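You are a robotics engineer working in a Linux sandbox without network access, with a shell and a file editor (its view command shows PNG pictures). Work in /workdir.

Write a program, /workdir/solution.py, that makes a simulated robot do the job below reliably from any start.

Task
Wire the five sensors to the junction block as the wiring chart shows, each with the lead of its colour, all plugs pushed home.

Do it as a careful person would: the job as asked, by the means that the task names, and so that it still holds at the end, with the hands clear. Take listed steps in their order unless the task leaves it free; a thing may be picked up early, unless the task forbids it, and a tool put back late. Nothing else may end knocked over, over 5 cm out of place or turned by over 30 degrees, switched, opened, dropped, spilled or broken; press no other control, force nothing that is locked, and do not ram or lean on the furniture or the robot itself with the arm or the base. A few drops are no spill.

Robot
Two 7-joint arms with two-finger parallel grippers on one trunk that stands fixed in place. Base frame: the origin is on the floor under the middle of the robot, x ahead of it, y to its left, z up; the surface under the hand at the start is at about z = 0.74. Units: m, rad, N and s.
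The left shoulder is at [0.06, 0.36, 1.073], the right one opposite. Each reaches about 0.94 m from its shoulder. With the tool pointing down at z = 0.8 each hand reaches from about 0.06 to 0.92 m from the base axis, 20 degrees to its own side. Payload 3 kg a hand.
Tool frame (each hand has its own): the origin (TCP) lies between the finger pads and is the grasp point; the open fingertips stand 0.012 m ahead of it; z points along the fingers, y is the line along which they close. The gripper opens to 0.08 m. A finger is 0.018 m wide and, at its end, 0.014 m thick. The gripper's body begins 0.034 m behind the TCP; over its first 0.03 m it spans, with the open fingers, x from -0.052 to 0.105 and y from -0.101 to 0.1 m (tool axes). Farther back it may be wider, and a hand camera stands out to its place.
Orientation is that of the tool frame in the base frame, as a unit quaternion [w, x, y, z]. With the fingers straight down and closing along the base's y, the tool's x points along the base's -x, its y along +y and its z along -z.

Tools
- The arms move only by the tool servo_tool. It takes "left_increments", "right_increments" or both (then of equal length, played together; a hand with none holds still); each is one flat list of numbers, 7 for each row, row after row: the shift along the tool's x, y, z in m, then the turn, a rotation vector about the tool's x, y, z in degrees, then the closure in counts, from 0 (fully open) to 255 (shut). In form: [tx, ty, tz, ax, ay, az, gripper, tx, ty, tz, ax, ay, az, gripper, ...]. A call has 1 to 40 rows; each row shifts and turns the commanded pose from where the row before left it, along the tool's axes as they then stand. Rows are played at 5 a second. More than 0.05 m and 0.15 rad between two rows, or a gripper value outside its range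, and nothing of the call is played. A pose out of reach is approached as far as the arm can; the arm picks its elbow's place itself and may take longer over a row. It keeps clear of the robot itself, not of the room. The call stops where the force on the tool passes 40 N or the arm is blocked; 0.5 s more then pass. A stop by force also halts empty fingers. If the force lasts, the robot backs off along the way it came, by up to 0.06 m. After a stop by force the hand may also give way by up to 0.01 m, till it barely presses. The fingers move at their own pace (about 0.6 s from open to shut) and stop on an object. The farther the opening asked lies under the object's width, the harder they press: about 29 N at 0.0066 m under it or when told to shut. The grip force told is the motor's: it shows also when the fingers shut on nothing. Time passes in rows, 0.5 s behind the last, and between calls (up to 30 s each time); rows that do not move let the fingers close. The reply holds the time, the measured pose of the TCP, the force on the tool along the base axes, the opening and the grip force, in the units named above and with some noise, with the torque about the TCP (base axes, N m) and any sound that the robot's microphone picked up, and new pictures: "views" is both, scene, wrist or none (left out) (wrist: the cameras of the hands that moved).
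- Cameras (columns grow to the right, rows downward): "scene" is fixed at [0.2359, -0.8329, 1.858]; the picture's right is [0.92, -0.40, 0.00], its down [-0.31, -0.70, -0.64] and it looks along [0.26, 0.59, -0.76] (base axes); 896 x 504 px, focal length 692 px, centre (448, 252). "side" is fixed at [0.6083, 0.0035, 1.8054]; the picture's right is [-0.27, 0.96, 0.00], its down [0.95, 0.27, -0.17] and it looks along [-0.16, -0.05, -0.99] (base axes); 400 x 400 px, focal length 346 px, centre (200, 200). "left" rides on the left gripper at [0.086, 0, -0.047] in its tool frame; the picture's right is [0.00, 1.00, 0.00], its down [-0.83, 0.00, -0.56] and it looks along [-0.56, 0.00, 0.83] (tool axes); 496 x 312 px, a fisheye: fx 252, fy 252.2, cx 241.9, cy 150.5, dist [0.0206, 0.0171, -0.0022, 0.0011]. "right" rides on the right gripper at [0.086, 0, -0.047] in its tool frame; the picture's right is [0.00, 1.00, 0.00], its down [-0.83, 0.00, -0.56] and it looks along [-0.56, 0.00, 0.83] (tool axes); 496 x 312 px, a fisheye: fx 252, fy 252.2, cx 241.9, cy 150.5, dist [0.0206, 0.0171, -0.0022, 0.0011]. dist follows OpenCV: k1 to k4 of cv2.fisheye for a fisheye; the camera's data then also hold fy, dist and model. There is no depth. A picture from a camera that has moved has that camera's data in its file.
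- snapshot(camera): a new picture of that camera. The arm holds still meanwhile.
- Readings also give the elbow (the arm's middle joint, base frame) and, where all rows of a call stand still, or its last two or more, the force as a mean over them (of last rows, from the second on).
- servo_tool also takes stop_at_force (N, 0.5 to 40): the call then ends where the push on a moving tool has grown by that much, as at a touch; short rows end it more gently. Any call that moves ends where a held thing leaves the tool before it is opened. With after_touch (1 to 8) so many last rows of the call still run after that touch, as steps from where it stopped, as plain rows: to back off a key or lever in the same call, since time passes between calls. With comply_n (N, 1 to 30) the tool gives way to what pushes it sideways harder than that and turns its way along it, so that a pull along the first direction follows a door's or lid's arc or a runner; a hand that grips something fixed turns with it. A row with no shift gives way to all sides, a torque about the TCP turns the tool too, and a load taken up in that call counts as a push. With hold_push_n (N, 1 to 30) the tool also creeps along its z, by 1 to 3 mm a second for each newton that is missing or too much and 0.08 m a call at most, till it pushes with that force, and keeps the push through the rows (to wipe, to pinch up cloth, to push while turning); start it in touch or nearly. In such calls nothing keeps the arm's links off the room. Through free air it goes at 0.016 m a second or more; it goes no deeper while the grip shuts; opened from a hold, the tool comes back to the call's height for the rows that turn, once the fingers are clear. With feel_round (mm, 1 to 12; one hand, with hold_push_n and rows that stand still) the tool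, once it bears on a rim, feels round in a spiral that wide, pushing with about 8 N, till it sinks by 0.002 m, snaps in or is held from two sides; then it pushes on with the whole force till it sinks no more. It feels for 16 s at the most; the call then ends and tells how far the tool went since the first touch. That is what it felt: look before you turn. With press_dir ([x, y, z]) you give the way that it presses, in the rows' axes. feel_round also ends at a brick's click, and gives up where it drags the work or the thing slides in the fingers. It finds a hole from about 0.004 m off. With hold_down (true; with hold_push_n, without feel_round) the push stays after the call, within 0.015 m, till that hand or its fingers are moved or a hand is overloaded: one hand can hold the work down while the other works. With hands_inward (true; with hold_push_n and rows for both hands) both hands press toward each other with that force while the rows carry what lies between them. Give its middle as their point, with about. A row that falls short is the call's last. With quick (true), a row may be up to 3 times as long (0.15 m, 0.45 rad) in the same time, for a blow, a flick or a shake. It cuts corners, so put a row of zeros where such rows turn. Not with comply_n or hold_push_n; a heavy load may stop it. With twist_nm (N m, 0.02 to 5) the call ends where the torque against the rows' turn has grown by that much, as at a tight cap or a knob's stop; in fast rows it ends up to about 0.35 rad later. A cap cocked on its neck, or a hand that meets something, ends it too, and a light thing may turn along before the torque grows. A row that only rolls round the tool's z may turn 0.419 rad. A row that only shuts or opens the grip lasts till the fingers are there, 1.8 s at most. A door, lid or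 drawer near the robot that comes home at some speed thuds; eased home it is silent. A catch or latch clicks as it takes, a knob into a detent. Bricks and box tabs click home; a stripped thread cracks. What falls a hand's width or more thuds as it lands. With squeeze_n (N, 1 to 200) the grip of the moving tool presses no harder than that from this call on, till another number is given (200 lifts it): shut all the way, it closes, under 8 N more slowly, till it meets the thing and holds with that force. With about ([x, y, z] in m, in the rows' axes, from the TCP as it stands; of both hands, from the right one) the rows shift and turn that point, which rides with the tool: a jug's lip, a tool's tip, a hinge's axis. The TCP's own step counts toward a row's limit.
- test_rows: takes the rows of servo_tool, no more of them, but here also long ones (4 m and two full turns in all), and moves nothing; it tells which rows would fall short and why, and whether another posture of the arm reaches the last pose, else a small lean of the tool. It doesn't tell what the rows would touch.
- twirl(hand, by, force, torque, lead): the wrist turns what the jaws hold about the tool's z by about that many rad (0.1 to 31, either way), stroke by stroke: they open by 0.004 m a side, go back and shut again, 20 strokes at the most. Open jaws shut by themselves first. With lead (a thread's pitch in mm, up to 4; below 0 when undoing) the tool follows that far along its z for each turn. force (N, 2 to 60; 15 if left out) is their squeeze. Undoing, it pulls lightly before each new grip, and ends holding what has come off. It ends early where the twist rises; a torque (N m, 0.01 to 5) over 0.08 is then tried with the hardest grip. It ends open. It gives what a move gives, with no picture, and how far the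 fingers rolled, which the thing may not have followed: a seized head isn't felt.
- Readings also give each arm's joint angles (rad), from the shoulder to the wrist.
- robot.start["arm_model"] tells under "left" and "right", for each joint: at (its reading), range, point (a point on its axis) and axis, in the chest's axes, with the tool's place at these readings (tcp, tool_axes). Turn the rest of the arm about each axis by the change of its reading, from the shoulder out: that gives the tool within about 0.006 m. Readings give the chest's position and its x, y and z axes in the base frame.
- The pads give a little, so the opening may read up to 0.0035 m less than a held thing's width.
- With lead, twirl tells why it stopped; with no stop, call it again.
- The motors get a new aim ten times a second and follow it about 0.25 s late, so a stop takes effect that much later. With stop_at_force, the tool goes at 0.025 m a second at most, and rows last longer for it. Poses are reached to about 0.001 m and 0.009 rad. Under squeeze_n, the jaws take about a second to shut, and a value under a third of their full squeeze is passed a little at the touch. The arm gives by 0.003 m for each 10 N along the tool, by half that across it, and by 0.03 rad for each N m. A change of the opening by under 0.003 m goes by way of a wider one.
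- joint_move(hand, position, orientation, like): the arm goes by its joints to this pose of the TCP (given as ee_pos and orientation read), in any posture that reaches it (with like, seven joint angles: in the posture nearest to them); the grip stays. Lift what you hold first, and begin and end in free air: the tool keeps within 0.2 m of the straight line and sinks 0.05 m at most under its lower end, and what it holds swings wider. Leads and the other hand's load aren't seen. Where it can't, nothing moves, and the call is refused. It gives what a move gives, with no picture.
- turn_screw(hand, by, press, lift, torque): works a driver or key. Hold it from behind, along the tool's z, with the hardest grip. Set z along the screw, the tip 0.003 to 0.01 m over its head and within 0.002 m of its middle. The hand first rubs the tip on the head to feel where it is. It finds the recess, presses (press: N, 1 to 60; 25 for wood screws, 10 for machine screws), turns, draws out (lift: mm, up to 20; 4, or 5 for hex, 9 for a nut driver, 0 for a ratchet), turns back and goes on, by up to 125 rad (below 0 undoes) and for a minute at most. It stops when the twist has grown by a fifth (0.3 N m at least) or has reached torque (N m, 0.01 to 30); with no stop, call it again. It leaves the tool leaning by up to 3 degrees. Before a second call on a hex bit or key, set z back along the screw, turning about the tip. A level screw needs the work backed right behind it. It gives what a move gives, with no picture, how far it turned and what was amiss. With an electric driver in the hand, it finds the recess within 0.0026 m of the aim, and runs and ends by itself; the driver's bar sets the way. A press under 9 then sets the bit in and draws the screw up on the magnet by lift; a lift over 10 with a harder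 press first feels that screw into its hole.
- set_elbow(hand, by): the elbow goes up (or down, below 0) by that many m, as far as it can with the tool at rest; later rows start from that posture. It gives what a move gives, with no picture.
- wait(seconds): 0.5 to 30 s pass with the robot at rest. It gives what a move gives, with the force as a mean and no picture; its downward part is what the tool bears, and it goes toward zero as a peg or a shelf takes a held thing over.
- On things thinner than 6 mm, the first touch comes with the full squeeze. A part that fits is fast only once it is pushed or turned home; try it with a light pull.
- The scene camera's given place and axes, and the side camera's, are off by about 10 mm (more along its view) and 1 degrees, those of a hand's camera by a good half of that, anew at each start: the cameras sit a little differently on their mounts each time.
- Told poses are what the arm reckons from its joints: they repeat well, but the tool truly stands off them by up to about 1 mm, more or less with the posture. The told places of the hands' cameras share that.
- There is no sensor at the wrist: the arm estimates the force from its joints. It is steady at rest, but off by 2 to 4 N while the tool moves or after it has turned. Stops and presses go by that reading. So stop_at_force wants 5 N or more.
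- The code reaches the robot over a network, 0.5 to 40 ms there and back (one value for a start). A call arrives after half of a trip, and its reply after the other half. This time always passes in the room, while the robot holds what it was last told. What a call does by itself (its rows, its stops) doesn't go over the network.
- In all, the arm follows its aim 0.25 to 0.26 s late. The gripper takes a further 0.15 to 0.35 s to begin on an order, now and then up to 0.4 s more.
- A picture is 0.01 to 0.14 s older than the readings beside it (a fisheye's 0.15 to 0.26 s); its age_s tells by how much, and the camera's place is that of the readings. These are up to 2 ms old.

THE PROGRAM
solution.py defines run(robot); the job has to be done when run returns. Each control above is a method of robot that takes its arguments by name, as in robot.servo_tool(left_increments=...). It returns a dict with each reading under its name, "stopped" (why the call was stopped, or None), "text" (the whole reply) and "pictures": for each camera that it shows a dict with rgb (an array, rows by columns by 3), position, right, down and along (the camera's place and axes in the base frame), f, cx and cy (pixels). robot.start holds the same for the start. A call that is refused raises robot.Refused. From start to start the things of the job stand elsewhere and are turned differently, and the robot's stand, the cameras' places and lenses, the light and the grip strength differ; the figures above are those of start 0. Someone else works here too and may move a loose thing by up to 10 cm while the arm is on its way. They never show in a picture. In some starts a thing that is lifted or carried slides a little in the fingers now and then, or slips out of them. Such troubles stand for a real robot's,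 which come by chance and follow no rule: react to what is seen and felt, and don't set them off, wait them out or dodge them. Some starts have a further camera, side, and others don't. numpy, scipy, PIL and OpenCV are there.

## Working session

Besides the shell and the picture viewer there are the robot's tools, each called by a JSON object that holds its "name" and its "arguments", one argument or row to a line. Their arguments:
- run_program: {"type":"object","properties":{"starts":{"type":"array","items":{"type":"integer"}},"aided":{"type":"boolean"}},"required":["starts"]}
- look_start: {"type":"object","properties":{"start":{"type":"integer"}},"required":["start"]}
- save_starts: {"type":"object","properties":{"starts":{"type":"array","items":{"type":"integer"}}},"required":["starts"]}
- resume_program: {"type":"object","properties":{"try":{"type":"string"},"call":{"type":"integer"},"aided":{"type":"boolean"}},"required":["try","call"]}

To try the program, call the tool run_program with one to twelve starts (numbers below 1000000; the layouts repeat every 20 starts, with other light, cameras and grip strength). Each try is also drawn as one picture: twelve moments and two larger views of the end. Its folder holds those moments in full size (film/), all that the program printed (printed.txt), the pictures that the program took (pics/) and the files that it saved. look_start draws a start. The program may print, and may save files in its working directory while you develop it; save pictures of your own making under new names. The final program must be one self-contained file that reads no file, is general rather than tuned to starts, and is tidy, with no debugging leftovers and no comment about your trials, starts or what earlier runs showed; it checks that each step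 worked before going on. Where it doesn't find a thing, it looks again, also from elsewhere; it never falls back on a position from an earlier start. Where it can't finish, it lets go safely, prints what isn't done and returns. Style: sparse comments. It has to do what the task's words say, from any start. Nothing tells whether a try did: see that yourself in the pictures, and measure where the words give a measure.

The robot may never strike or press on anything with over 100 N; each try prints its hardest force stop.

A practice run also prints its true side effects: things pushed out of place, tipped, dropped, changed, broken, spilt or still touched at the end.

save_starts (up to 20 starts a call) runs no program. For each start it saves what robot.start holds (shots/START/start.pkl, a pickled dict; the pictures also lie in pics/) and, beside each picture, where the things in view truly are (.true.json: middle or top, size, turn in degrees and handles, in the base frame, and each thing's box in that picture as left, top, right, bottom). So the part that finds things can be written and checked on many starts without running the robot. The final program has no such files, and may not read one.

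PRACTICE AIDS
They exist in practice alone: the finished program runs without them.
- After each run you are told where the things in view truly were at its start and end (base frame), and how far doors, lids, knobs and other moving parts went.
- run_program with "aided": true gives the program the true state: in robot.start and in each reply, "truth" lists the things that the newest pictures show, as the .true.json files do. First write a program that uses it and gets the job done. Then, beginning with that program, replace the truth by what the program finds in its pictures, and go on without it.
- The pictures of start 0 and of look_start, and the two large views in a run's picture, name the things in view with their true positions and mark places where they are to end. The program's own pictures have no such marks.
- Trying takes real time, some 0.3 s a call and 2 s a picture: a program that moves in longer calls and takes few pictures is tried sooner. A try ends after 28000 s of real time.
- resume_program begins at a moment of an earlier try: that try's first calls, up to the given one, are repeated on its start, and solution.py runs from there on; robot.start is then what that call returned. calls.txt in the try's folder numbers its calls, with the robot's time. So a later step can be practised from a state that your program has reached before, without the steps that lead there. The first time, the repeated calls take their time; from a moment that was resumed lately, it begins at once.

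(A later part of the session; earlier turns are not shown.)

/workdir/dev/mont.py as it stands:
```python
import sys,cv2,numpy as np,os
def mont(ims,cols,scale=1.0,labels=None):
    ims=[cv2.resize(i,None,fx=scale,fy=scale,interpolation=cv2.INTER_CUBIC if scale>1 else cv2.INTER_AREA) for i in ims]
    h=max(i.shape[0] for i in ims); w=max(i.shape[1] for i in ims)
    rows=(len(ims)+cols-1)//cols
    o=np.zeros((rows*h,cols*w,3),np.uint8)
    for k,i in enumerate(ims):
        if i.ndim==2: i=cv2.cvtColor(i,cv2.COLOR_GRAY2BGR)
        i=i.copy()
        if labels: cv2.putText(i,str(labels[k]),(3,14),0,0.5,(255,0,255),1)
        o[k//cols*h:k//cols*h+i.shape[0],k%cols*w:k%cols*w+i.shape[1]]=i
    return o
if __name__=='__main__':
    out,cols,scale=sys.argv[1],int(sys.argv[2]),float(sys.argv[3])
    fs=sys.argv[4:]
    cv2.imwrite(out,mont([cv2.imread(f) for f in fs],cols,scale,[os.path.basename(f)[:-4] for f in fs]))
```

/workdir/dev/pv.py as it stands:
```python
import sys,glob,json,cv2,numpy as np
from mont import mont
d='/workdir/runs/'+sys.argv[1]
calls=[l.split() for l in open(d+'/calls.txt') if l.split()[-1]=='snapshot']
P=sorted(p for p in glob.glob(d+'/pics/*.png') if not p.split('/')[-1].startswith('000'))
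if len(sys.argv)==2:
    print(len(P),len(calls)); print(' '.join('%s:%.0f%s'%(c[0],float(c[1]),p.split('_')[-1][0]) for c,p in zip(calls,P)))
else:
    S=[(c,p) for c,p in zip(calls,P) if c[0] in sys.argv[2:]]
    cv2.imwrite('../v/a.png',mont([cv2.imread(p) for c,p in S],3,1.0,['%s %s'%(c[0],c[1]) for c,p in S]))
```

{"name": "run_program", "arguments": {
  "starts": [301,302,303,304,305,306,308,309,311,313,314,316]
}}

```text
start 301: the program ran to its end; ended at 1109 s after 492 calls; force stops 0; side effects: none; picture: runs/053_start301/film.png
truly, at the start (base frame, m): yellow lead middle [0.635, -0.322, 0.744]; yellow plug middle [0.666, -0.212, 0.747], turned -27.0 degrees; yellow plug middle [0.709, -0.235, 0.747], turned -30.0 degrees; orange lead middle [0.552, 0.188, 0.743]; orange plug middle [0.489, 0.094, 0.747], turned -14.0 degrees; orange plug middle [0.534, 0.075, 0.747], turned -20.0 degrees; green lead middle [0.772, 0.322, 0.743]; green plug middle [0.724, 0.218, 0.747], turned 164.0 degrees; green plug middle [0.771, 0.207, 0.747], turned 154.0 degrees; purple lead middle [0.627, -0.348, 0.746]; purple plug middle [0.54, -0.27, 0.748], turned 3.0 degrees; purple plug middle [0.583, -0.245, 0.747], turned 25.0 degrees; black lead middle [0.511, 0.279, 0.744]; black plug middle [0.488, 0.164, 0.747], turned -179.0 degrees; black plug middle [0.557, 0.172, 0.747], turned -124.0 degrees; wiring chart middle [0.94, -0.129, 0.873], turned -98.0 degrees
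truly, at the end (base frame, m): yellow lead middle [0.662, 0.034, 0.865]; yellow plug middle [0.582, 0.022, 0.787], turned 102.0 degrees; yellow plug middle [0.762, 0.07, 0.813], turned 130.0 degrees; orange lead middle [0.695, 0.001, 0.899]; orange plug middle [0.632, 0.022, 0.787], turned -117.0 degrees; orange plug middle [0.762, 0.01, 0.813], turned 121.0 degrees; green lead middle [0.678, -0.105, 0.88]; green plug middle [0.582, -0.074, 0.787], turned -68.0 degrees; green plug middle [0.762, -0.05, 0.813], turned -58.0 degrees; purple lead middle [0.719, -0.019, 0.871]; purple plug middle [0.632, -0.026, 0.787], turned -78.0 degrees; purple plug middle [0.762, -0.11, 0.814], turned 74.0 degrees; black lead middle [0.719, -0.102, 0.829]; black plug middle [0.632, -0.122, 0.787], turned 39.0 degrees; black plug middle [0.762, -0.17, 0.813], turned -75.0 degrees
Setback: lead B5 to X4 has moved
Setback: a plug of lead B3 to X7 did not go in
Setback: a plug of lead B1 to X5 lies badly in the hand
All five sensors are wired.

start 302: the program ran to its end; ended at 923 s after 405 calls; force stops 0; side effects: none; picture: runs/053_start302/film.png
truly, at the start (base frame, m): yellow lead middle [0.71, -0.368, 0.743]; yellow plug middle [0.661, -0.265, 0.747], turned -169.0 degrees; yellow plug middle [0.707, -0.254, 0.747], turned 15.0 degrees; orange lead middle [0.577, 0.202, 0.745]; orange plug middle [0.501, 0.118, 0.747], turned -43.0 degrees; orange plug middle [0.545, 0.091, 0.747], turned -21.0 degrees; green lead middle [0.752, 0.265, 0.743]; green plug middle [0.704, 0.161, 0.747], turned 164.0 degrees; green plug middle [0.751, 0.15, 0.747], turned 154.0 degrees; purple lead middle [0.623, -0.473, 0.743]; purple plug middle [0.59,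 -0.364, 0.747], turned -178.0 degrees; purple plug middle [0.638, -0.359, 0.747], turned 7.0 degrees; black lead middle [0.56, 0.207, 0.745]; black plug middle [0.598, 0.099, 0.748], turned -62.0 degrees; black plug middle [0.649, 0.131, 0.748], turned -100.0 degrees
truly, at the end (base frame, m): yellow lead middle [0.684, -0.038, 0.888]; yellow plug middle [0.582, -0.028, 0.787], turned -23.0 degrees; yellow plug middle [0.762, 0.02, 0.813], turned -107.0 degrees; orange lead middle [0.691, -0.056, 0.899]; orange plug middle [0.633, -0.028, 0.787], turned -105.0 degrees; orange plug middle [0.762, -0.04, 0.813], turned 112.0 degrees; green lead middle [0.682, -0.146, 0.887]; green plug middle [0.582, -0.124, 0.787], turned -74.0 degrees; green plug middle [0.762, -0.1, 0.813], turned -40.0 degrees; purple lead middle [0.716, -0.07, 0.874]; purple plug middle [0.632, -0.076, 0.788], turned -88.0 degrees; purple plug middle [0.762, -0.16, 0.814], turned 69.0 degrees; black lead middle [0.688, -0.184, 0.9]; black plug middle [0.762, -0.22, 0.813], turned -107.0 degrees; black plug middle [0.632, -0.172, 0.787], turned 123.0 degrees
Setback: the lead has slipped
All five sensors are wired.

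start 303: the program ran to its end; ended at 1021 s after 462 calls; force stops 0; side effects: none; picture: runs/053_start303/film.png
truly, at the start (base frame, m): yellow lead middle [0.779, -0.275, 0.743]; yellow plug middle [0.708, -0.185, 0.747], turned -156.0 degrees; yellow plug middle [0.751, -0.164, 0.747], turned 29.0 degrees; orange lead middle [0.515, 0.422, 0.743]; orange plug middle [0.547, 0.312, 0.747], turned -155.0 degrees; orange plug middle [0.585, 0.334, 0.747], turned 27.0 degrees; green lead middle [0.689, 0.353, 0.744]; green plug middle [0.716, 0.244, 0.747], turned 24.0 degrees; green plug middle [0.755, 0.259, 0.747], turned 24.0 degrees; purple lead middle [0.58, -0.244, 0.743]; purple plug middle [0.559, -0.132, 0.747], turned 176.0 degrees; purple plug middle [0.607, -0.133, 0.747], turned 1.0 degrees; black lead middle [0.628, 0.335, 0.744]; black plug middle [0.579, 0.231, 0.747], turned -15.0 degrees; black plug middle [0.626, 0.221, 0.747], turned -15.0 degrees
truly, at the end (base frame, m): yellow lead middle [0.682, 0.118, 0.891]; yellow plug middle [0.582, 0.122, 0.787], turned -5.0 degrees; yellow plug middle [0.762, 0.17, 0.813], turned -102.0 degrees; orange lead middle [0.699, 0.072, 0.888]; orange plug middle [0.762, 0.11, 0.813], turned 117.0 degrees; orange plug middle [0.632, 0.122, 0.788], turned -171.0 degrees; green lead middle [0.676, 0.024, 0.9]; green plug middle [0.582, 0.026, 0.787], turned -70.0 degrees; green plug middle [0.762, 0.05, 0.813], turned -45.0 degrees; purple lead middle [0.708, 0.062, 0.891]; purple plug middle [0.762, -0.009, 0.814], turned -143.0 degrees; purple plug middle [0.632, 0.074, 0.787], turned 81.0 degrees; black lead middle [0.688, -0.012, 0.896]; black plug middle [0.762,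 -0.07, 0.813], turned 8.0 degrees; black plug middle [0.632, -0.022, 0.787], turned 44.0 degrees
Setback: the lead has slipped
All five sensors are wired.

start 304: the program ran to its end; ended at 1139 s after 516 calls; force stops 0; side effects: none; picture: runs/053_start304/film.png
truly, at the start (base frame, m): yellow lead middle [0.509, -0.47, 0.743]; yellow plug middle [0.545, -0.362, 0.747], turned 147.0 degrees; yellow plug middle [0.587, -0.386, 0.747], turned -28.0 degrees; orange lead middle [0.345, 0.2, 0.742]; orange plug middle [0.378, 0.091, 0.747], turned -151.0 degrees; orange plug middle [0.419, 0.114, 0.747], turned -151.0 degrees; green lead middle [0.694, 0.237, 0.743]; green plug middle [0.641, 0.136, 0.747], turned 160.0 degrees; green plug middle [0.687, 0.122, 0.747], turned 150.0 degrees; purple lead middle [0.612, -0.356, 0.747]; purple plug middle [0.561, -0.256, 0.747], turned -165.0 degrees; purple plug middle [0.607, -0.242, 0.747], turned -165.0 degrees; black lead middle [0.542, 0.173, 0.743]; black plug middle [0.531, 0.059, 0.747], turned -177.0 degrees; black plug middle [0.579, 0.065, 0.747], turned 173.0 degrees; wiring chart middle [0.861, -0.193, 0.873], turned -99.0 degrees
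truly, at the end (base frame, m): yellow lead middle [0.569, -0.027, 0.897]; yellow plug middle [0.662, 0.02, 0.813], turned 163.0 degrees; yellow plug middle [0.482, -0.028, 0.787], turned 124.0 degrees; orange lead middle [0.604, -0.087, 0.875]; orange plug middle [0.662, -0.04, 0.813], turned 21.0 degrees; orange plug middle [0.532, -0.028, 0.787], turned -166.0 degrees; green lead middle [0.591, -0.154, 0.863]; green plug middle [0.662, -0.1, 0.813], turned 74.0 degrees; green plug middle [0.482, -0.123, 0.787], turned -92.0 degrees; purple lead middle [0.616, -0.075, 0.876]; purple plug middle [0.662, -0.16, 0.813], turned 22.0 degrees; purple plug middle [0.532, -0.076, 0.787], turned 110.0 degrees; black lead middle [0.612, -0.148, 0.87]; black plug middle [0.532, -0.172, 0.787], turned 104.0 degrees; black plug middle [0.662, -0.22, 0.813], turned -83.0 degrees
All five sensors are wired.

start 305: the program ran to its end; ended at 921 s after 412 calls; force stops 0; side effects: none; picture: runs/053_start305/film.png
truly, at the start (base frame, m): yellow lead middle [0.722, -0.421, 0.743]; yellow plug middle [0.718, -0.306, 0.747], turned 167.0 degrees; yellow plug middle [0.765, -0.315, 0.747], turned -8.0 degrees; orange lead middle [0.542, 0.163, 0.743]; orange plug middle [0.564, 0.051, 0.747], turned -161.0 degrees; orange plug middle [0.608, 0.07, 0.747], turned 26.0 degrees; green lead middle [0.731, 0.218, 0.743]; green plug middle [0.763, 0.108, 0.747], turned 29.0 degrees; green plug middle [0.805, 0.131, 0.747], turned -159.0 degrees; purple lead middle [0.642, -0.456, 0.743]; purple plug middle [0.589, -0.355, 0.747], turned -167.0 degrees; purple plug middle [0.635, -0.342, 0.747], turned 17.0 degrees; black lead middle [0.724, 0.152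, 0.746]; black plug middle [0.691, 0.046, 0.747], turned -12.0 degrees; black plug middle [0.738, 0.036, 0.747], turned -11.0 degrees
truly, at the end (base frame, m): yellow lead middle [0.732, -0.031, 0.892]; yellow plug middle [0.632, -0.028, 0.787], turned -23.0 degrees; yellow plug middle [0.812, 0.02, 0.813], turned -101.0 degrees; orange lead middle [0.75, -0.067, 0.896]; orange plug middle [0.812, -0.039, 0.813], turned 100.0 degrees; orange plug middle [0.682, -0.028, 0.787], turned 155.0 degrees; green lead middle [0.729, -0.153, 0.881]; green plug middle [0.632, -0.124, 0.787], turned -61.0 degrees; green plug middle [0.812, -0.1, 0.813], turned -47.0 degrees; purple lead middle [0.767, -0.074, 0.883]; purple plug middle [0.682, -0.076, 0.787], turned -87.0 degrees; purple plug middle [0.812, -0.159, 0.813], turned 59.0 degrees; black lead middle [0.779, -0.153, 0.844]; black plug middle [0.682, -0.172, 0.787], turned -171.0 degrees; black plug middle [0.812, -0.219, 0.813], turned -100.0 degrees
All five sensors are wired.

start 306: the program ran to its end; ended at 980 s after 428 calls; force stops 0; side effects: none; picture: runs/053_start306/film.png
truly, at the start (base frame, m): yellow lead middle [0.502, -0.362, 0.745]; yellow plug middle [0.538, -0.254, 0.747], turned -66.0 degrees; yellow plug middle [0.581, -0.277, 0.747], turned -76.0 degrees; orange lead middle [0.353, 0.262, 0.743]; orange plug middle [0.366, 0.149, 0.747], turned -161.0 degrees; orange plug middle [0.411, 0.165, 0.747], turned -164.0 degrees; green lead middle [0.764, 0.311, 0.743]; green plug middle [0.687, 0.227, 0.747], turned 145.0 degrees; green plug middle [0.728, 0.202, 0.747], turned 135.0 degrees; purple lead middle [0.543, -0.272, 0.743]; purple plug middle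 [0.547, -0.158, 0.747], turned 10.0 degrees; purple plug middle [0.594, -0.17, 0.747], turned -10.0 degrees; black lead middle [0.521, 0.293, 0.743]; black plug middle [0.5, 0.18, 0.747], turned 178.0 degrees; black plug middle [0.548, 0.182, 0.747], turned 168.0 degrees; wiring chart middle [0.87, -0.113, 0.873], turned -102.0 degrees
truly, at the end (base frame, m): yellow lead middle [0.59, 0.053, 0.878]; yellow plug middle [0.482, 0.072, 0.787], turned -16.0 degrees; yellow plug middle [0.662, 0.12, 0.813], turned -21.0 degrees; orange lead middle [0.598, 0.031, 0.894]; orange plug middle [0.662, 0.06, 0.813], turned 80.0 degrees; orange plug middle [0.532, 0.072, 0.787], turned 157.0 degrees; green lead middle [0.564, -0.021, 0.897]; green plug middle [0.482, -0.024, 0.787], turned -127.0 degrees; green plug middle [0.662, 0.0, 0.813], turned 71.0 degrees; purple lead middle [0.59, -0.023, 0.903]; purple plug middle [0.532, 0.024, 0.787], turned -48.0 degrees; purple plug middle [0.662, -0.059, 0.813], turned 155.0 degrees; black lead middle [0.616, -0.035, 0.851]; black plug middle [0.532, -0.072, 0.787], turned -166.0 degrees; black plug middle [0.662, -0.119, 0.813], turned -58.0 degrees
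All five sensors are wired.

start 308: the program ran to its end; ended at 2243 s after 910 calls; force stops 1, the hardest at 40 N; side effects: none; picture: runs/053_start308/film.png
truly, at the start (base frame, m): yellow lead middle [0.587, -0.305, 0.745]; yellow plug middle [0.612, -0.195, 0.747], turned 156.0 degrees; yellow plug middle [0.656, -0.213, 0.747], turned 155.0 degrees; orange lead middle [0.433, 0.284, 0.743]; orange plug middle [0.464, 0.174, 0.747], turned -156.0 degrees; orange plug middle [0.506, 0.197, 0.747], turned 31.0 degrees; green lead middle [0.714, 0.328, 0.745]; green plug middle [0.677, 0.219, 0.747], turned -10.0 degrees; green plug middle [0.725, 0.214, 0.747], turned -7.0 degrees; purple lead middle [0.514, -0.358, 0.744]; purple plug middle [0.422, -0.294, 0.747], turned 45.0 degrees; purple plug middle [0.436, -0.279, 0.747], turned 55.0 degrees; black lead middle [0.668, 0.239, 0.743]; black plug middle [0.61, 0.141, 0.747], turned 157.0 degrees; black plug middle [0.655, 0.126, 0.747], turned -14.0 degrees; wiring chart middle [0.888, 0.052, 0.873], turned -83.0 degrees
truly, at the end (base frame, m): yellow lead middle [0.632, 0.023, 0.896]; yellow plug middle [0.533, 0.022, 0.788], turned -12.0 degrees; yellow plug middle [0.712, 0.07, 0.813], turned -32.0 degrees; orange lead middle [0.664, -0.041, 0.864]; orange plug middle [0.712, 0.01, 0.813], turned 109.0 degrees; orange plug middle [0.582, 0.022, 0.787], turned -160.0 degrees; green lead middle [0.649, -0.111, 0.85]; green plug middle [0.532, -0.074, 0.787], turned -80.0 degrees; green plug middle [0.712, -0.05, 0.814], turned -95.0 degrees; purple lead middle [0.665, -0.027, 0.887]; purple plug middle [0.712, -0.109, 0.814], turned 51.0 degrees; purple plug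 middle [0.582, -0.026, 0.787], turned 75.0 degrees; black lead middle [0.66, -0.108, 0.858]; black plug middle [0.712, -0.17, 0.813], turned 77.0 degrees; black plug middle [0.582, -0.122, 0.787], turned -55.0 degrees
Setback: the lead has slipped
Setback: a plug of lead B3 to X7 lies badly in the hand
Setback: a plug of lead B1 to X5 did not go in
Setback: a plug of lead B5 to X4 did not go in
Setback: a plug of lead B5 to X4 lies badly in the hand
All five sensors are wired.

start 309: the program ran to its end; ended at 876 s after 387 calls; force stops 0; side effects: none; picture: runs/053_start309/film.png
truly, at the start (base frame, m): yellow lead middle [0.541, -0.249, 0.743]; yellow plug middle [0.562, -0.137, 0.747], turned 155.0 degrees; yellow plug middle [0.606, -0.155, 0.747], turned -21.0 degrees; orange lead middle [0.444, 0.345, 0.743]; orange plug middle [0.394, 0.243, 0.747], turned 162.0 degrees; orange plug middle [0.44, 0.232, 0.747], turned -11.0 degrees; green lead middle [0.625, 0.366, 0.743]; green plug middle [0.596, 0.255, 0.747], turned 174.0 degrees; green plug middle [0.644, 0.253, 0.747], turned 164.0 degrees; purple lead middle [0.375, -0.205, 0.743]; purple plug middle [0.362, -0.091, 0.747], turned 172.0 degrees; purple plug middle [0.41, -0.096, 0.747], turned -4.0 degrees; black lead middle [0.546, 0.315, 0.743]; black plug middle [0.499, 0.211, 0.747], turned 164.0 degrees; black plug middle [0.546, 0.201, 0.747], turned 154.0 degrees; wiring chart middle [0.83, 0.116, 0.873], turned -101.0 degrees
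truly, at the end (base frame, m): yellow lead middle [0.589, 0.098, 0.87]; yellow plug middle [0.482, 0.122, 0.787], turned -9.0 degrees; yellow plug middle [0.662, 0.17, 0.813], turned -99.0 degrees; orange lead middle [0.605, 0.06, 0.869]; orange plug middle [0.662, 0.111, 0.813], turned 114.0 degrees; orange plug middle [0.532, 0.122, 0.787], turned -169.0 degrees; green lead middle [0.573, 0.008, 0.891]; green plug middle [0.482, 0.026, 0.787], turned -101.0 degrees; green plug middle [0.662, 0.05, 0.813], turned 109.0 degrees; purple lead middle [0.632, 0.068, 0.834]; purple plug middle [0.662, -0.01, 0.813], turned -170.0 degrees; purple plug middle [0.532, 0.074, 0.787], turned -21.0 degrees; black lead middle [0.618, 0.006, 0.837]; black plug middle [0.532, -0.022, 0.787], turned -170.0 degrees; black plug middle [0.662, -0.07, 0.813], turned -59.0 degrees
All five sensors are wired.

start 311: the program ran to its end; ended at 1074 s after 471 calls; force stops 0; side effects: none; picture: runs/053_start311/film.png
truly, at the start (base frame, m): yellow lead middle [0.661, -0.45, 0.743]; yellow plug middle [0.586, -0.363, 0.747], turned -154.0 degrees; yellow plug middle [0.628, -0.34, 0.747], turned 31.0 degrees; orange lead middle [0.439, 0.263, 0.743]; orange plug middle [0.44, 0.149, 0.747], turned -172.0 degrees; orange plug middle [0.487, 0.16, 0.747], turned 120.0 degrees; green lead middle [0.642, 0.251, 0.743]; green plug middle [0.668, 0.14, 0.747], turned -159.0 degrees; green plug middle [0.711, 0.16, 0.747], turned -169.0 degrees; purple lead middle [0.544, -0.366, 0.743]; purple plug middle [0.528, -0.253, 0.747], turned 177.0 degrees; purple plug middle [0.576, -0.255, 0.747], turned -1.0 degrees; black lead middle [0.479, 0.134, 0.754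]; black plug middle [0.433, 0.05, 0.747], turned -155.0 degrees; black plug middle [0.475, 0.073, 0.747], turned -152.0 degrees; wiring chart middle [0.92, -0.151, 0.873], turned -80.0 degrees
truly, at the end (base frame, m): yellow lead middle [0.62, 0.003, 0.895]; yellow plug middle [0.712, 0.02, 0.813], turned -151.0 degrees; yellow plug middle [0.532, -0.028, 0.787], turned -36.0 degrees; orange lead middle [0.647, -0.069, 0.892]; orange plug middle [0.582, -0.028, 0.787], turned -59.0 degrees; orange plug middle [0.712, -0.04, 0.813], turned -61.0 degrees; green lead middle [0.619, -0.126, 0.896]; green plug middle [0.532, -0.124, 0.787], turned -121.0 degrees; green plug middle [0.712, -0.1, 0.813], turned 106.0 degrees; purple lead middle [0.628, -0.136, 0.897]; purple plug middle [0.582, -0.076, 0.787], turned -68.0 degrees; purple plug middle [0.712, -0.16, 0.813], turned 171.0 degrees; black lead middle [0.619, -0.226, 0.821]; black plug middle [0.712, -0.22, 0.813], turned 59.0 degrees; black plug middle [0.582, -0.172, 0.787], turned -168.0 degrees
Setback: the lead has slipped
All five sensors are wired.

start 313: the program ran to its end; ended at 918 s after 413 calls; force stops 0; side effects: none; picture: runs/053_start313/film.png
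truly, at the start (base frame, m): yellow lead middle [0.629, -0.264, 0.743]; yellow plug middle [0.572, -0.165, 0.747], turned -165.0 degrees; yellow plug middle [0.618, -0.15, 0.747], turned 20.0 degrees; orange lead middle [0.437, 0.363, 0.743]; orange plug middle [0.42, 0.251, 0.747], turned -180.0 degrees; orange plug middle [0.468, 0.253, 0.747], turned 5.0 degrees; green lead middle [0.629, 0.463, 0.743]; green plug middle [0.602, 0.352, 0.747], turned 174.0 degrees; green plug middle [0.649, 0.35, 0.747], turned 164.0 degrees; purple lead middle [0.521, -0.182, 0.743]; purple plug middle [0.464, -0.083, 0.747], turned -165.0 degrees; purple plug middle [0.509, -0.068, 0.747], turned 20.0 degrees; black lead middle [0.525, 0.433, 0.743]; black plug middle [0.476, 0.33, 0.747], turned 162.0 degrees; black plug middle [0.522, 0.319, 0.747], turned 151.0 degrees; wiring chart middle [0.848, 0.107, 0.873], turned -80.0 degrees
truly, at the end (base frame, m): yellow lead middle [0.585, 0.153, 0.877]; yellow plug middle [0.481, 0.172, 0.787], turned -7.0 degrees; yellow plug middle [0.662, 0.22, 0.813], turned -102.0 degrees; orange lead middle [0.615, 0.123, 0.884]; orange plug middle [0.662, 0.161, 0.813], turned 121.0 degrees; orange plug middle [0.532, 0.172, 0.787], turned 170.0 degrees; green lead middle [0.565, 0.079, 0.893]; green plug middle [0.482, 0.076, 0.787], turned -110.0 degrees; green plug middle [0.662, 0.1, 0.813], turned 121.0 degrees; purple lead middle [0.62, 0.121, 0.858]; purple plug middle [0.532, 0.124, 0.788], turned -162.0 degrees; purple plug middle [0.662, 0.041, 0.814], turned 75.0 degrees; black lead middle [0.585, 0.003, 0.904]; black plug middle [0.662, -0.02, 0.813], turned -27.0 degrees; black plug middle [0.532, 0.028, 0.787], turned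 103.0 degrees
Setback: the lead has slipped
All five sensors are wired.

start 314: the program ran to its end; ended at 1104 s after 487 calls; force stops 0; side effects: none; picture: runs/053_start314/film.png
truly, at the start (base frame, m): yellow lead middle [0.583, -0.387, 0.743]; yellow plug middle [0.544, -0.28, 0.747], turned -175.0 degrees; yellow plug middle [0.592, -0.273, 0.747], turned 10.0 degrees; orange lead middle [0.414, 0.249, 0.743]; orange plug middle [0.373, 0.142, 0.747], turned 167.0 degrees; orange plug middle [0.421, 0.135, 0.747], turned -6.0 degrees; green lead middle [0.696, 0.289, 0.743]; green plug middle [0.676, 0.176, 0.747], turned -13.0 degrees; green plug middle [0.723, 0.178, 0.747], turned 157.0 degrees; purple lead middle [0.467, -0.399, 0.743]; purple plug middle [0.427, -0.291, 0.747], turned -175.0 degrees; purple plug middle [0.475, -0.284, 0.747], turned 10.0 degrees; black lead middle [0.667, 0.239, 0.745]; black plug middle [0.581, 0.166, 0.747], turned -39.0 degrees; black plug middle [0.618, 0.133, 0.747], turned -33.0 degrees; wiring chart middle [0.859, 0.007, 0.873], turned -88.0 degrees
truly, at the end (base frame, m): yellow lead middle [0.57, 0.054, 0.896]; yellow plug middle [0.662, 0.069, 0.813], turned -170.0 degrees; yellow plug middle [0.482, 0.022, 0.787], turned -17.0 degrees; orange lead middle [0.586, -0.014, 0.896]; orange plug middle [0.532, 0.022, 0.787], turned -110.0 degrees; orange plug middle [0.662, 0.01, 0.813], turned 97.0 degrees; green lead middle [0.579, -0.099, 0.887]; green plug middle [0.662, -0.05, 0.813], turned 69.0 degrees; green plug middle [0.482, -0.074, 0.787], turned 111.0 degrees; purple lead middle [0.611, -0.033, 0.807]; purple plug middle [0.662, -0.11, 0.813], turned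 165.0 degrees; purple plug middle [0.532, -0.026, 0.787], turned -104.0 degrees; black lead middle [0.624, -0.1, 0.859]; black plug middle [0.532, -0.122, 0.787], turned -172.0 degrees; black plug middle [0.662, -0.17, 0.813], turned -158.0 degrees
Setback: the lead has slipped
Setback: a plug of lead B4 to X2 lies badly in the hand
All five sensors are wired.

start 316: the program ran to its end; ended at 1204 s after 513 calls; force stops 0; side effects: none; picture: runs/053_start316/film.png
truly, at the start (base frame, m): yellow lead middle [0.539, -0.325, 0.743]; yellow plug middle [0.48, -0.227, 0.747], turned -164.0 degrees; yellow plug middle [0.526, -0.212, 0.747], turned 21.0 degrees; orange lead middle [0.352, 0.215, 0.746]; orange plug middle [0.314, 0.107, 0.747], turned -8.0 degrees; orange plug middle [0.357, 0.102, 0.747], turned -9.0 degrees; green lead middle [0.638, 0.347, 0.743]; green plug middle [0.601, 0.239, 0.747], turned 169.0 degrees; green plug middle [0.648, 0.233, 0.747], turned 159.0 degrees; purple lead middle [0.456, -0.321, 0.743]; purple plug middle [0.383, -0.232, 0.747], turned -155.0 degrees; purple plug middle [0.426, -0.21, 0.747], turned 29.0 degrees; black lead middle [0.417, 0.268, 0.745]; black plug middle [0.468, 0.173, 0.747], turned 30.0 degrees; black plug middle [0.499, 0.185, 0.747], turned 35.0 degrees; wiring chart middle [0.776, -0.086, 0.873], turned -81.0 degrees
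truly, at the end (base frame, m): yellow lead middle [0.512, 0.137, 0.868]; yellow plug middle [0.612, 0.12, 0.813], turned -145.0 degrees; yellow plug middle [0.432, 0.072, 0.787], turned -17.0 degrees; orange lead middle [0.538, 0.074, 0.901]; orange plug middle [0.612, 0.06, 0.813], turned -159.0 degrees; orange plug middle [0.482, 0.072, 0.787], turned 56.0 degrees; green lead middle [0.518, -0.015, 0.895]; green plug middle [0.432, -0.024, 0.787], turned -108.0 degrees; green plug middle [0.612, 0.0, 0.813], turned 125.0 degrees; purple lead middle [0.598, 0.01, 0.83]; purple plug middle [0.482, 0.024, 0.787], turned -67.0 degrees; purple plug middle [0.612, -0.06, 0.813], turned 73.0 degrees; black lead middle [0.582, -0.054, 0.842]; black plug middle [0.612, -0.12, 0.813], turned 30.0 degrees; black plug middle [0.482, -0.072, 0.787], turned 8.0 degrees
All five sensors are wired.
```

```bash
cd /workdir; cmp solution.py dev/final_053.py && echo same; ls runs/053_start308 runs/053_start308/film; cat runs/053_start308/printed.txt; awk 'NF>4' runs/053_start308/calls.txt | head; cd dev; python3 pv.py 053_start308 | cut -c1-4200
```

```text
same
runs/053_start308:
calls.txt
film
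film.png
pics
printed.txt
solution.py

runs/053_start308/film:
00_0s.png
01_47s.png
02_119s.png
03_191s.png
04_313s.png
05_493s.png
06_807s.png
07_1005s.png
08_1240s.png
09_1529s.png
10_1884s.png
11_2243s.png
Setback: the lead has slipped
Setback: a plug of lead B3 to X7 lies badly in the hand
Setback: a plug of lead B1 to X5 did not go in
Setback: a plug of lead B5 to X4 did not go in
Setback: a plug of lead B5 to X4 lies badly in the hand
All five sensors are wired.
223 223
3:6r 5:9r 7:12r 9:15r 11:18r 13:22r 15:25r 17:28r 19:30r 21:32r 24:41l 26:43l 28:47l 30:50l 32:54l 34:56l 36:59l 38:61l 40:70l 44:92r 46:94r 48:96r 50:104r 58:125l 59:126l 61:128l 62:129l 70:148l 71:149l 73:151l 74:152l 83:176r 84:177r 86:179r 87:180r 93:197r 94:197l 96:200r 97:200l 108:232l 109:232r 111:235l 112:235r 126:280l 128:282l 130:284l 132:291l 140:313r 141:314r 143:316r 144:317r 152:336r 153:336r 155:339r 156:339r 165:364l 166:364l 168:367l 169:368l 175:385r 176:385l 178:387r 179:387l 190:419l 191:419r 193:422l 194:422r 208:466l 210:468l 212:470l 214:476l 222:498r 223:499r 225:501r 226:502r 234:520r 235:521r 237:523r 238:524r 247:549l 248:549l 250:552l 251:552l 259:571l 260:572l 262:574l 263:575l 273:606l 274:606l 276:609l 277:610l 285:627l 286:628l 288:630l 289:631l 295:647l 296:647r 298:650l 299:650r 305:664l 306:664l 308:667l 309:668l 316:686l 317:686r 319:688l 320:688r 332:723r 333:723l 335:725r 336:725l 350:784l 352:786l 354:788l 356:792l 364:816r 365:816r 367:819r 368:819r 376:838r 377:838r 379:841r 380:841r 386:858l 387:858r 389:860l 390:860r 401:892r 402:892l 404:894r 405:894l 418:938r 420:941r 422:943r 425:956r 433:978l 434:979l 436:982l 437:982l 446:1007r 447:1007r 449:1010r 450:1010r 458:1029r 459:1030r 461:1032r 462:1033r 468:1049l 469:1049r 471:1051l 472:1051r 482:1083l 483:1083r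 485:1085l 486:1085r 499:1121r 500:1121l 502:1123r 503:1123l 515:1162r 517:1163r 519:1165r 523:1178l 525:1179l 527:1182l 586:1381r 588:1383r 590:1385r 593:1392l 595:1394l 597:1396l 633:1516r 635:1518r 637:1520r 640:1527l 642:1529l 644:1531l 669:1616r 671:1618r 673:1620r 676:1628l 678:1630l 680:1632l 697:1681r 698:1681l 700:1683r 701:1683l 715:1724r 716:1724r 718:1727r 719:1727r 726:1747r 727:1747l 729:1749r 730:1749l 741:1781l 742:1781r 744:1783l 745:1783r 758:1824r 760:1826r 762:1828r 765:1836l 767:1837l 769:1840l 815:1990r 817:1992r 819:1994r 823:2004l 825:2005l 827:2008l 863:2128r 865:2130r 867:2132r 870:2139l 872:2141l 874:2143l 898:2222r 900:2224r 902:2226r 905:2233l 907:2235l 909:2237l
```

View /workdir/runs/053_start308/film.png

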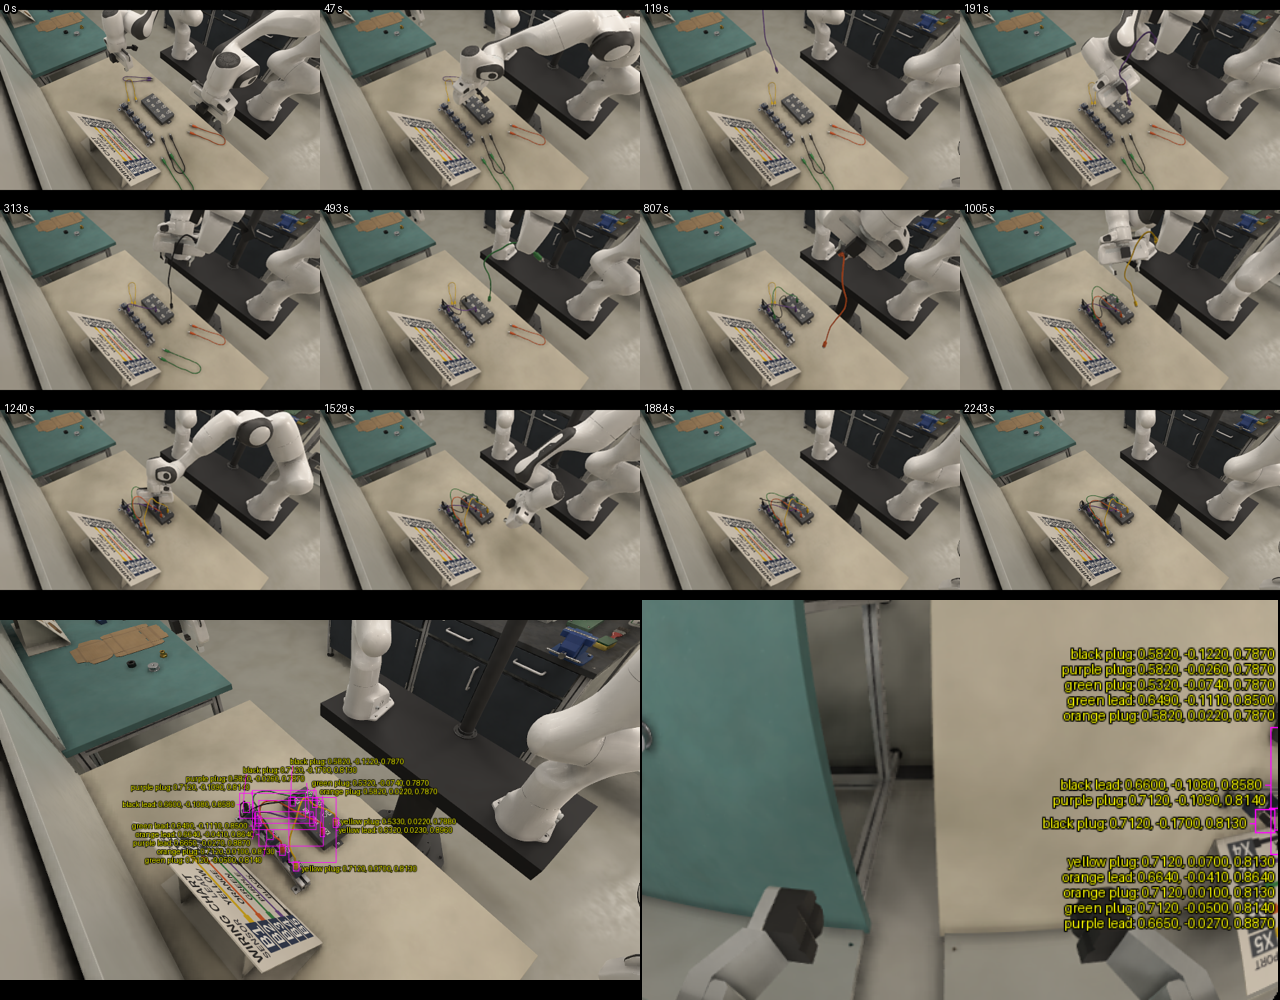

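```bash
cd /workdir/dev; cat fp.py; sed -n 175,240p parts/p3.py; cat sol.py | head -20
```

```text
from lg import *
import json
def replay(run):
    d='/workdir/runs/'+run
    calls=[l.split() for l in open(d+'/calls.txt') if l.split()[-1]=='snapshot']
    P=sorted(p for p in glob.glob(d+'/pics/*.png') if not p.split('/')[-1].startswith('000'))
    mounts={h:np.zeros(9) for h in('left','right')}
    def meta(p):
        m=json.load(open(p[:-3]+'json')); return m.get('camera',m) if isinstance(m.get('camera'),dict) else m
    def view(i):
        p=P[i]; m=meta(p); m['rgb']=cv2.imread(p)[:,:,::-1]; h=p.split('_')[-1][:-4]
        R=np.stack([m[k] for k in('right','down','along')],1)@CAMERA_AXES.T
        v=View(m,h,np.array(m['position'])-R@CAMERA_AT,0.08,mounts[h]); v.n=int(calls[i][0]); return v
    block,rail,chart=junction_block(),sensor_rail(),Chart()
    block.find(view(0),[0.6,0,0],0.25); rail.find(view(1),block.beyond(0.16),0.08)
    calibrate([view(i) for i in (1,2,3,4,5,6,10,11,12,13,14)],[block,rail],mounts)
    chart.find(view(18),rail.beyond(0.1)); inks=chart.inks(view(18))
    H=''.join(p.split('_')[-1][0] if meta(p)['position'][2]<0.96 else '-' for p in P)
    sets=[[paint(view(k),inks) for k in range(i,i+6)] for i in range(19,len(P)) if H[i:i+6]=='rrrlll']
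    return [(block.sockets()[p],rail.sockets()[i]) for i,p in enumerate((4,0,6,1,3))],sets
if __name__=='__main__':
  for run in sys.argv[1:]:
    S,sets=replay('040_start'+run)
    for V in sets:
        new=[fit_standing(V,c,s[e]) for c,s in enumerate(S) for e in(0,1)]
        pe=sol.paint_edge; sol.paint_edge=lambda *a:np.zeros(25)
        old=[fit_standing(V,c,s[e]) for c,s in enumerate(S) for e in(0,1)]; sol.paint_edge=pe
        print(run,V[0].n,' '.join('%s%d %.1f/%.1f'%('yogpb'[i//2],i%2,1000*a[1],1000*b[1]) for i,(a,b) in enumerate(zip(old,new))))
    nodes = np.array(nodes)
    steps = length(nodes[:, None] - nodes)
    weights = np.where(steps < 0.05, steps * np.maximum(steps / 0.018, 1) ** 4, 0)
    cost, before, end = dijkstra(weights, indices=range(len(ends) or 1), min_only=True, return_predecessors=True)
    reach = np.zeros(len(nodes))
    for node in np.argsort(cost):
        reach[node] = reach[before[node]] + steps[node, before[node]] if before[node] >= 0 else 0
    return nodes[reach > 0], end[reach > 0], reach[reach > 0]


def silhouette(slope, step):
    """The painted part of a plug that is home, seen down such a slope; rows count up from the socket."""
    aside, height = np.meshgrid(np.arange(-0.011, 0.0111, step), np.arange(0, 0.046, step))
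    along = np.linspace(-0.034, COLLAR, 40)[:, None, None]
    radius = np.where(along > SHOULDER, RADIUS, np.interp(along, (TAIL, SHOULDER), (0.0024, 0.0052)))
    return (np.hypot(aside, (height - SEAT + along) / slope) < radius).any(0).astype(np.float32)


def upright_patch(view, colour, middle, half, step):
    """A rectangle that faces the camera: its picture, one ink's fill, the shade, and what no other lead hides."""
    frame = (middle, unit(np.cross(middle - view.position, UP)), UP, half, step)
    rgb, clear, *layers = (view.patch(image, *frame) for image in (view.rgb, view.clear, *view.layers))
    for other in np.flatnonzero(view.vivid):
        clear *= (other == colour) | (cv2.dilate(layers[other][..., 0], np.ones((9, 9))) < 0.4)
    return rgb, layers[colour][..., 0], layers[colour][..., 1], clear


def paint_edge(view, colour, place, step):
    """How sharply the paint of a standing plug ends at each of 25 heights round a place on its axis."""
    front = place + RADIUS * toward(bearing(view.position - place))
    rgb, fill, _, clear = upright_patch(view, colour, front, (18 * step, 36 * step), step)
    body = np.median(rgb[50:], (0, 1)) + 1e-3
    tint = body - body.mean()
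    like = rgb @ tint / (tint @ tint + 1) if view.vivid[colour] else 1 - np.abs(rgb.mean(2) / body.mean() - 1) / 1.5
    edge = gaussian_filter1d(np.clip(like, 0, 1).mean(1), 5, order=1) * gaussian_filter1d(clear.mean(1), 6) ** 4
    return np.maximum(edge[24:-24], 0) * min(np.median(fill[50:]), 1)


def fit_standing(views, colour, socket, step=0.00025):
    """How clearly a plug of this colour stands in a socket, and how far above home."""
    fits, weights = [], []
    for view in views:
        sight = socket + SEAT * UP - view.position
        _, fill, shade, clear = upright_patch(view, colour, socket + 0.026 * UP, (0.013, 0.03), step)
        lighter = np.exp(np.median(shade[66:116, 40:65]) - shade)
        fill = np.clip(fill * (lighter if view.vivid[colour] else 2 - lighter), 0, 1)
        pixel = length(sight) / view.focal[0]
        shape = cv2.GaussianBlur(silhouette(-sight[2] / length(sight[:2]), step), (0, 0), pixel / step)
        hits, area = (cv2.matchTemplate(a, b, cv2.TM_CCORR) for a, b in ((clear * fill, shape), (clear, shape ** 2)))
        fits.append((2 * hits - area).max(1) / np.sum(shape ** 2))
        weights.append((max(fits[-1].max(), 0.01) / pixel) ** 2)
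    best = np.argmax(np.dot(weights, fits))
    rise, changes = best * step - 0.004, np.arange(-12, 13) * step
    edges = [paint_edge(view, colour, socket + (SEAT - COLLAR + rise) * UP, step) ** 2 + 1e-6 for view in views]
    change = changes[np.argmax(np.dot(weights, edges) * (1 - (changes / 0.007) ** 2))]
    # An edge much higher than the whole outline suggests is that of a cable in front.
    return np.max(fits, 0)[best], max(rise + min(change, 0.0012), -0.001)


def hanging_score(views, colour, centres, axes, spread=0.0):
    """The fit of plugs that hang at the end of a cable, rather straight down than not."""
    value = outline_score(views, colour, centres, axes, spread) - 0.2 * (1 + axes[:, 2])
    for view in views:
        frame = np.stack([axes, unit(np.cross(axes, centres - view.position))], 1)
        beyond = centres[:, None] + grid((0.03, 0.036, 0.042), (-0.003, 0.003)) @ frame
        value -= 0.25 / len(views) * view.sample(view.layers[colour], beyond)[..., 0].mean(1)
"""Wire five sensors to a junction block as the wiring chart shows.

One hand picks a lead off the bench and lets it hang, and the other one catches the
hanging plug. Once both plugs lie well between the fingers, one hand pushes its plug
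into the sensor and the other one into the port.
"""
import contextlib
import itertools
import time

import cv2
import numpy as np
from scipy.ndimage import gaussian_filter1d
from scipy.optimize import least_squares, linear_sum_assignment
from scipy.sparse.csgraph import dijkstra
from scipy.spatial import cKDTree
from scipy.spatial.transform import Rotation

UP = np.array([0.0, 0.0, 1.0])
BENCH_Z = 0.74
```

```bash
cd /workdir/dev; sed -i "s/replay('040_start'+run)/replay(run)/" fp.py; time python3 fp.py 053_start308 053_start301 053_start302 053_start303 053_start304 053_start305 053_start306 053_start309 053_start311 053_start313 053_start314 053_start316 040_start268 | sed 's/0.._start//'
```

```text
308 515 y0 1.7/1.5 y1 0.5/0.5 o0 1.5/0.7 o1 1.0/0.2 g0 4.2/5.5 g1 0.7/0.5 p0 4.0/5.2 p1 4.0/5.0 b0 4.2/5.5 b1 2.0/3.2
308 586 y0 1.5/1.2 y1 -0.3/-0.0 o0 1.3/0.5 o1 0.0/0.0 g0 3.0/4.2 g1 -0.3/-0.0 p0 2.8/3.9 p1 1.7/2.8 b0 2.5/3.7 b1 0.5/1.7
308 633 y0 1.5/1.2 y1 0.3/0.3 o0 1.3/0.5 o1 0.3/0.3 g0 3.0/4.2 g1 0.3/0.3 p0 2.3/0.8 p1 1.3/2.3 b0 1.7/2.9 b1 0.5/1.7
308 669 y0 1.0/0.5 y1 -0.3/-0.0 o0 0.5/0.0 o1 -0.5/-0.8 g0 3.3/4.5 g1 -0.3/-0.3 p0 2.3/3.4 p1 1.3/2.4 b0 2.5/3.5 b1 0.3/1.5
308 758 y0 1.5/1.0 y1 0.0/0.0 o0 0.7/0.2 o1 -0.5/-0.2 g0 4.8/6.0 g1 1.7/1.2 p0 0.3/0.0 p1 2.3/3.3 b0 3.8/4.9 b1 1.0/2.2
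308 815 y0 2.0/1.5 y1 0.5/0.5 o0 1.7/1.2 o1 0.3/0.5 g0 4.0/5.2 g1 1.7/1.7 p0 2.0/2.0 p1 1.0/1.8 b0 2.8/3.9 b1 1.0/2.2
308 863 y0 1.3/1.3 y1 0.3/0.3 o0 0.7/0.5 o1 0.0/0.0 g0 3.0/4.2 g1 -0.5/0.2 p0 0.0/-0.2 p1 0.7/1.0 b0 2.8/3.9 b1 0.7/1.9
308 898 y0 1.5/1.2 y1 -0.3/-0.0 o0 1.0/0.8 o1 0.0/-0.2 g0 2.8/3.9 g1 -1.0/0.0 p0 0.3/0.8 p1 0.5/0.5 b0 1.5/2.7 b1 -0.3/0.9
301 479 y0 0.0/0.2 y1 -0.3/0.5 o0 0.3/0.3 o1 0.3/0.5 g0 -0.3/-0.0 g1 0.7/0.2 p0 -0.3/0.2 p1 1.3/0.8 b0 -0.5/0.7 b1 -1.0/0.2
302 392 y0 0.5/0.8 y1 0.3/1.0 o0 1.0/1.2 o1 0.0/0.5 g0 0.3/0.3 g1 -0.3/-0.0 p0 -0.5/0.2 p1 1.0/0.5 b0 -1.0/0.2 b1 -0.5/0.5
303 450 y0 -0.3/-0.0 y1 -0.5/-0.2 o0 0.0/0.0 o1 -0.3/-0.0 g0 0.3/0.3 g1 -0.3/-0.0 p0 -0.5/0.2 p1 0.7/0.2 b0 -1.0/0.2 b1 -0.7/0.3
304 479 y0 0.0/0.0 y1 -0.5/0.0 o0 0.0/-0.2 o1 -0.3/-0.0 g0 0.7/1.0 g1 0.7/0.5 p0 -0.5/0.2 p1 0.7/1.0 b0 -0.5/0.7 b1 1.0/1.8
304 504 y0 -0.3/-0.0 y1 -0.7/-0.5 o0 -0.3/-0.3 o1 -1.0/-0.5 g0 0.7/0.7 g1 0.3/0.3 p0 -0.7/-0.2 p1 0.0/0.0 b0 -0.7/0.5 b1 0.0/0.8
305 399 y0 1.0/1.0 y1 0.7/0.7 o0 1.0/0.8 o1 0.5/0.5 g0 0.5/0.8 g1 2.0/1.8 p0 0.3/1.0 p1 1.7/0.7 b0 0.0/1.2 b1 -0.3/0.7
306 415 y0 0.0/0.2 y1 0.0/0.5 o0 0.0/0.5 o1 -0.3/0.2 g0 0.3/0.3 g1 0.0/0.2 p0 -0.5/0.2 p1 0.3/0.5 b0 -0.3/0.9 b1 0.0/1.0
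309 374 y0 0.3/0.5 y1 0.0/0.2 o0 0.3/0.3 o1 1.0/1.2 g0 0.5/0.5 g1 0.7/0.7 p0 0.3/0.8 p1 1.3/1.3 b0 -0.5/0.7 b1 -0.7/0.5
311 458 y0 0.0/0.2 y1 -0.3/-0.0 o0 0.3/0.3 o1 0.3/0.0 g0 0.0/0.2 g1 0.0/0.0 p0 -0.3/0.5 p1 0.5/0.5 b0 -1.0/-0.5 b1 -1.0/0.0
313 400 y0 -0.5/-0.5 y1 -0.7/-0.2 o0 -0.3/-0.3 o1 -1.0/-0.8 g0 0.0/0.0 g1 -0.3/0.2 p0 0.3/1.0 p1 1.3/1.0 b0 -0.7/0.5 b1 -1.0/0.2
314 474 y0 0.0/0.2 y1 0.3/0.8 o0 0.3/0.5 o1 0.3/0.3 g0 -0.3/-0.0 g1 -0.3/0.2 p0 -0.7/0.0 p1 0.5/0.0 b0 -1.0/0.2 b1 -1.0/-0.1
316 414 y0 -0.3/-0.3 y1 -0.3/-0.0 o0 -0.3/-0.0 o1 -0.3/-0.0 g0 -0.3/-0.3 g1 1.5/2.5 p0 -0.5/0.2 p1 0.5/-0.2 b0 -1.0/-0.1 b1 -1.0/-0.8
316 440 y0 -0.5/-0.2 y1 0.3/0.3 o0 -0.5/-0.2 o1 -0.5/-0.2 g0 0.0/0.0 g1 2.0/2.8 p0 -0.5/-0.2 p1 0.5/0.0 b0 -1.0/-0.1 b1 -0.3/0.5
316 475 y0 -0.5/0.0 y1 -0.5/-0.2 o0 0.0/0.0 o1 -0.3/-0.3 g0 0.0/0.0 g1 2.3/3.3 p0 -0.5/0.2 p1 0.5/0.0 b0 -1.0/0.2 b1 0.0/0.8
316 500 y0 -0.3/-0.0 y1 0.0/0.2 o0 -0.3/-0.0 o1 0.0/0.0 g0 0.0/0.0 g1 1.7/2.9 p0 -0.3/0.2 p1 0.3/0.0 b0 -0.7/0.5 b1 -0.7/0.0
268 434 y0 0.0/0.0 y1 0.5/1.7 o0 0.3/0.3 o1 -0.5/-0.2 g0 0.5/0.8 g1 0.5/0.3 p0 0.0/0.5 p1 1.0/0.5 b0 0.0/1.2 b1 -0.3/0.7
268 461 y0 -0.3/-0.3 y1 0.3/1.5 o0 0.0/0.0 o1 -1.0/-1.0 g0 0.0/0.2 g1 0.5/1.7 p0 -0.3/0.2 p1 0.3/0.0 b0 0.0/1.0 b1 -0.7/0.0
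268 486 y0 -0.3/-0.0 y1 0.3/1.5 o0 -0.3/-0.3 o1 -1.0/-1.0 g0 0.3/0.3 g1 0.0/0.0 p0 0.0/0.8 p1 0.5/0.0 b0 -0.7/0.5 b1 -0.5/0.5
268 511 y0 -0.3/-0.0 y1 0.3/1.5 o0 -0.3/-0.3 o1 -0.7/-0.7 g0 0.3/0.5 g1 0.3/0.3 p0 -0.3/0.5 p1 0.5/0.0 b0 0.0/1.0 b1 -0.7/0.5
268 588 y0 -0.3/-0.3 y1 0.7/1.9 o0 -0.5/-0.2 o1 -1.0/-0.5 g0 0.3/0.5 g1 0.0/0.5 p0 0.0/0.8 p1 1.0/0.2 b0 0.0/1.0 b1 -0.3/0.7
268 614 y0 -0.3/-0.3 y1 -1.0/-1.0 o0 0.3/0.0 o1 -1.0/-1.0 g0 0.0/0.2 g1 0.5/0.0 p0 -0.3/0.5 p1 0.7/-0.0 b0 -0.5/0.5 b1 -0.7/0.0
real	2m43.531s
user	2m59.453s
sys	0m2.817s
```

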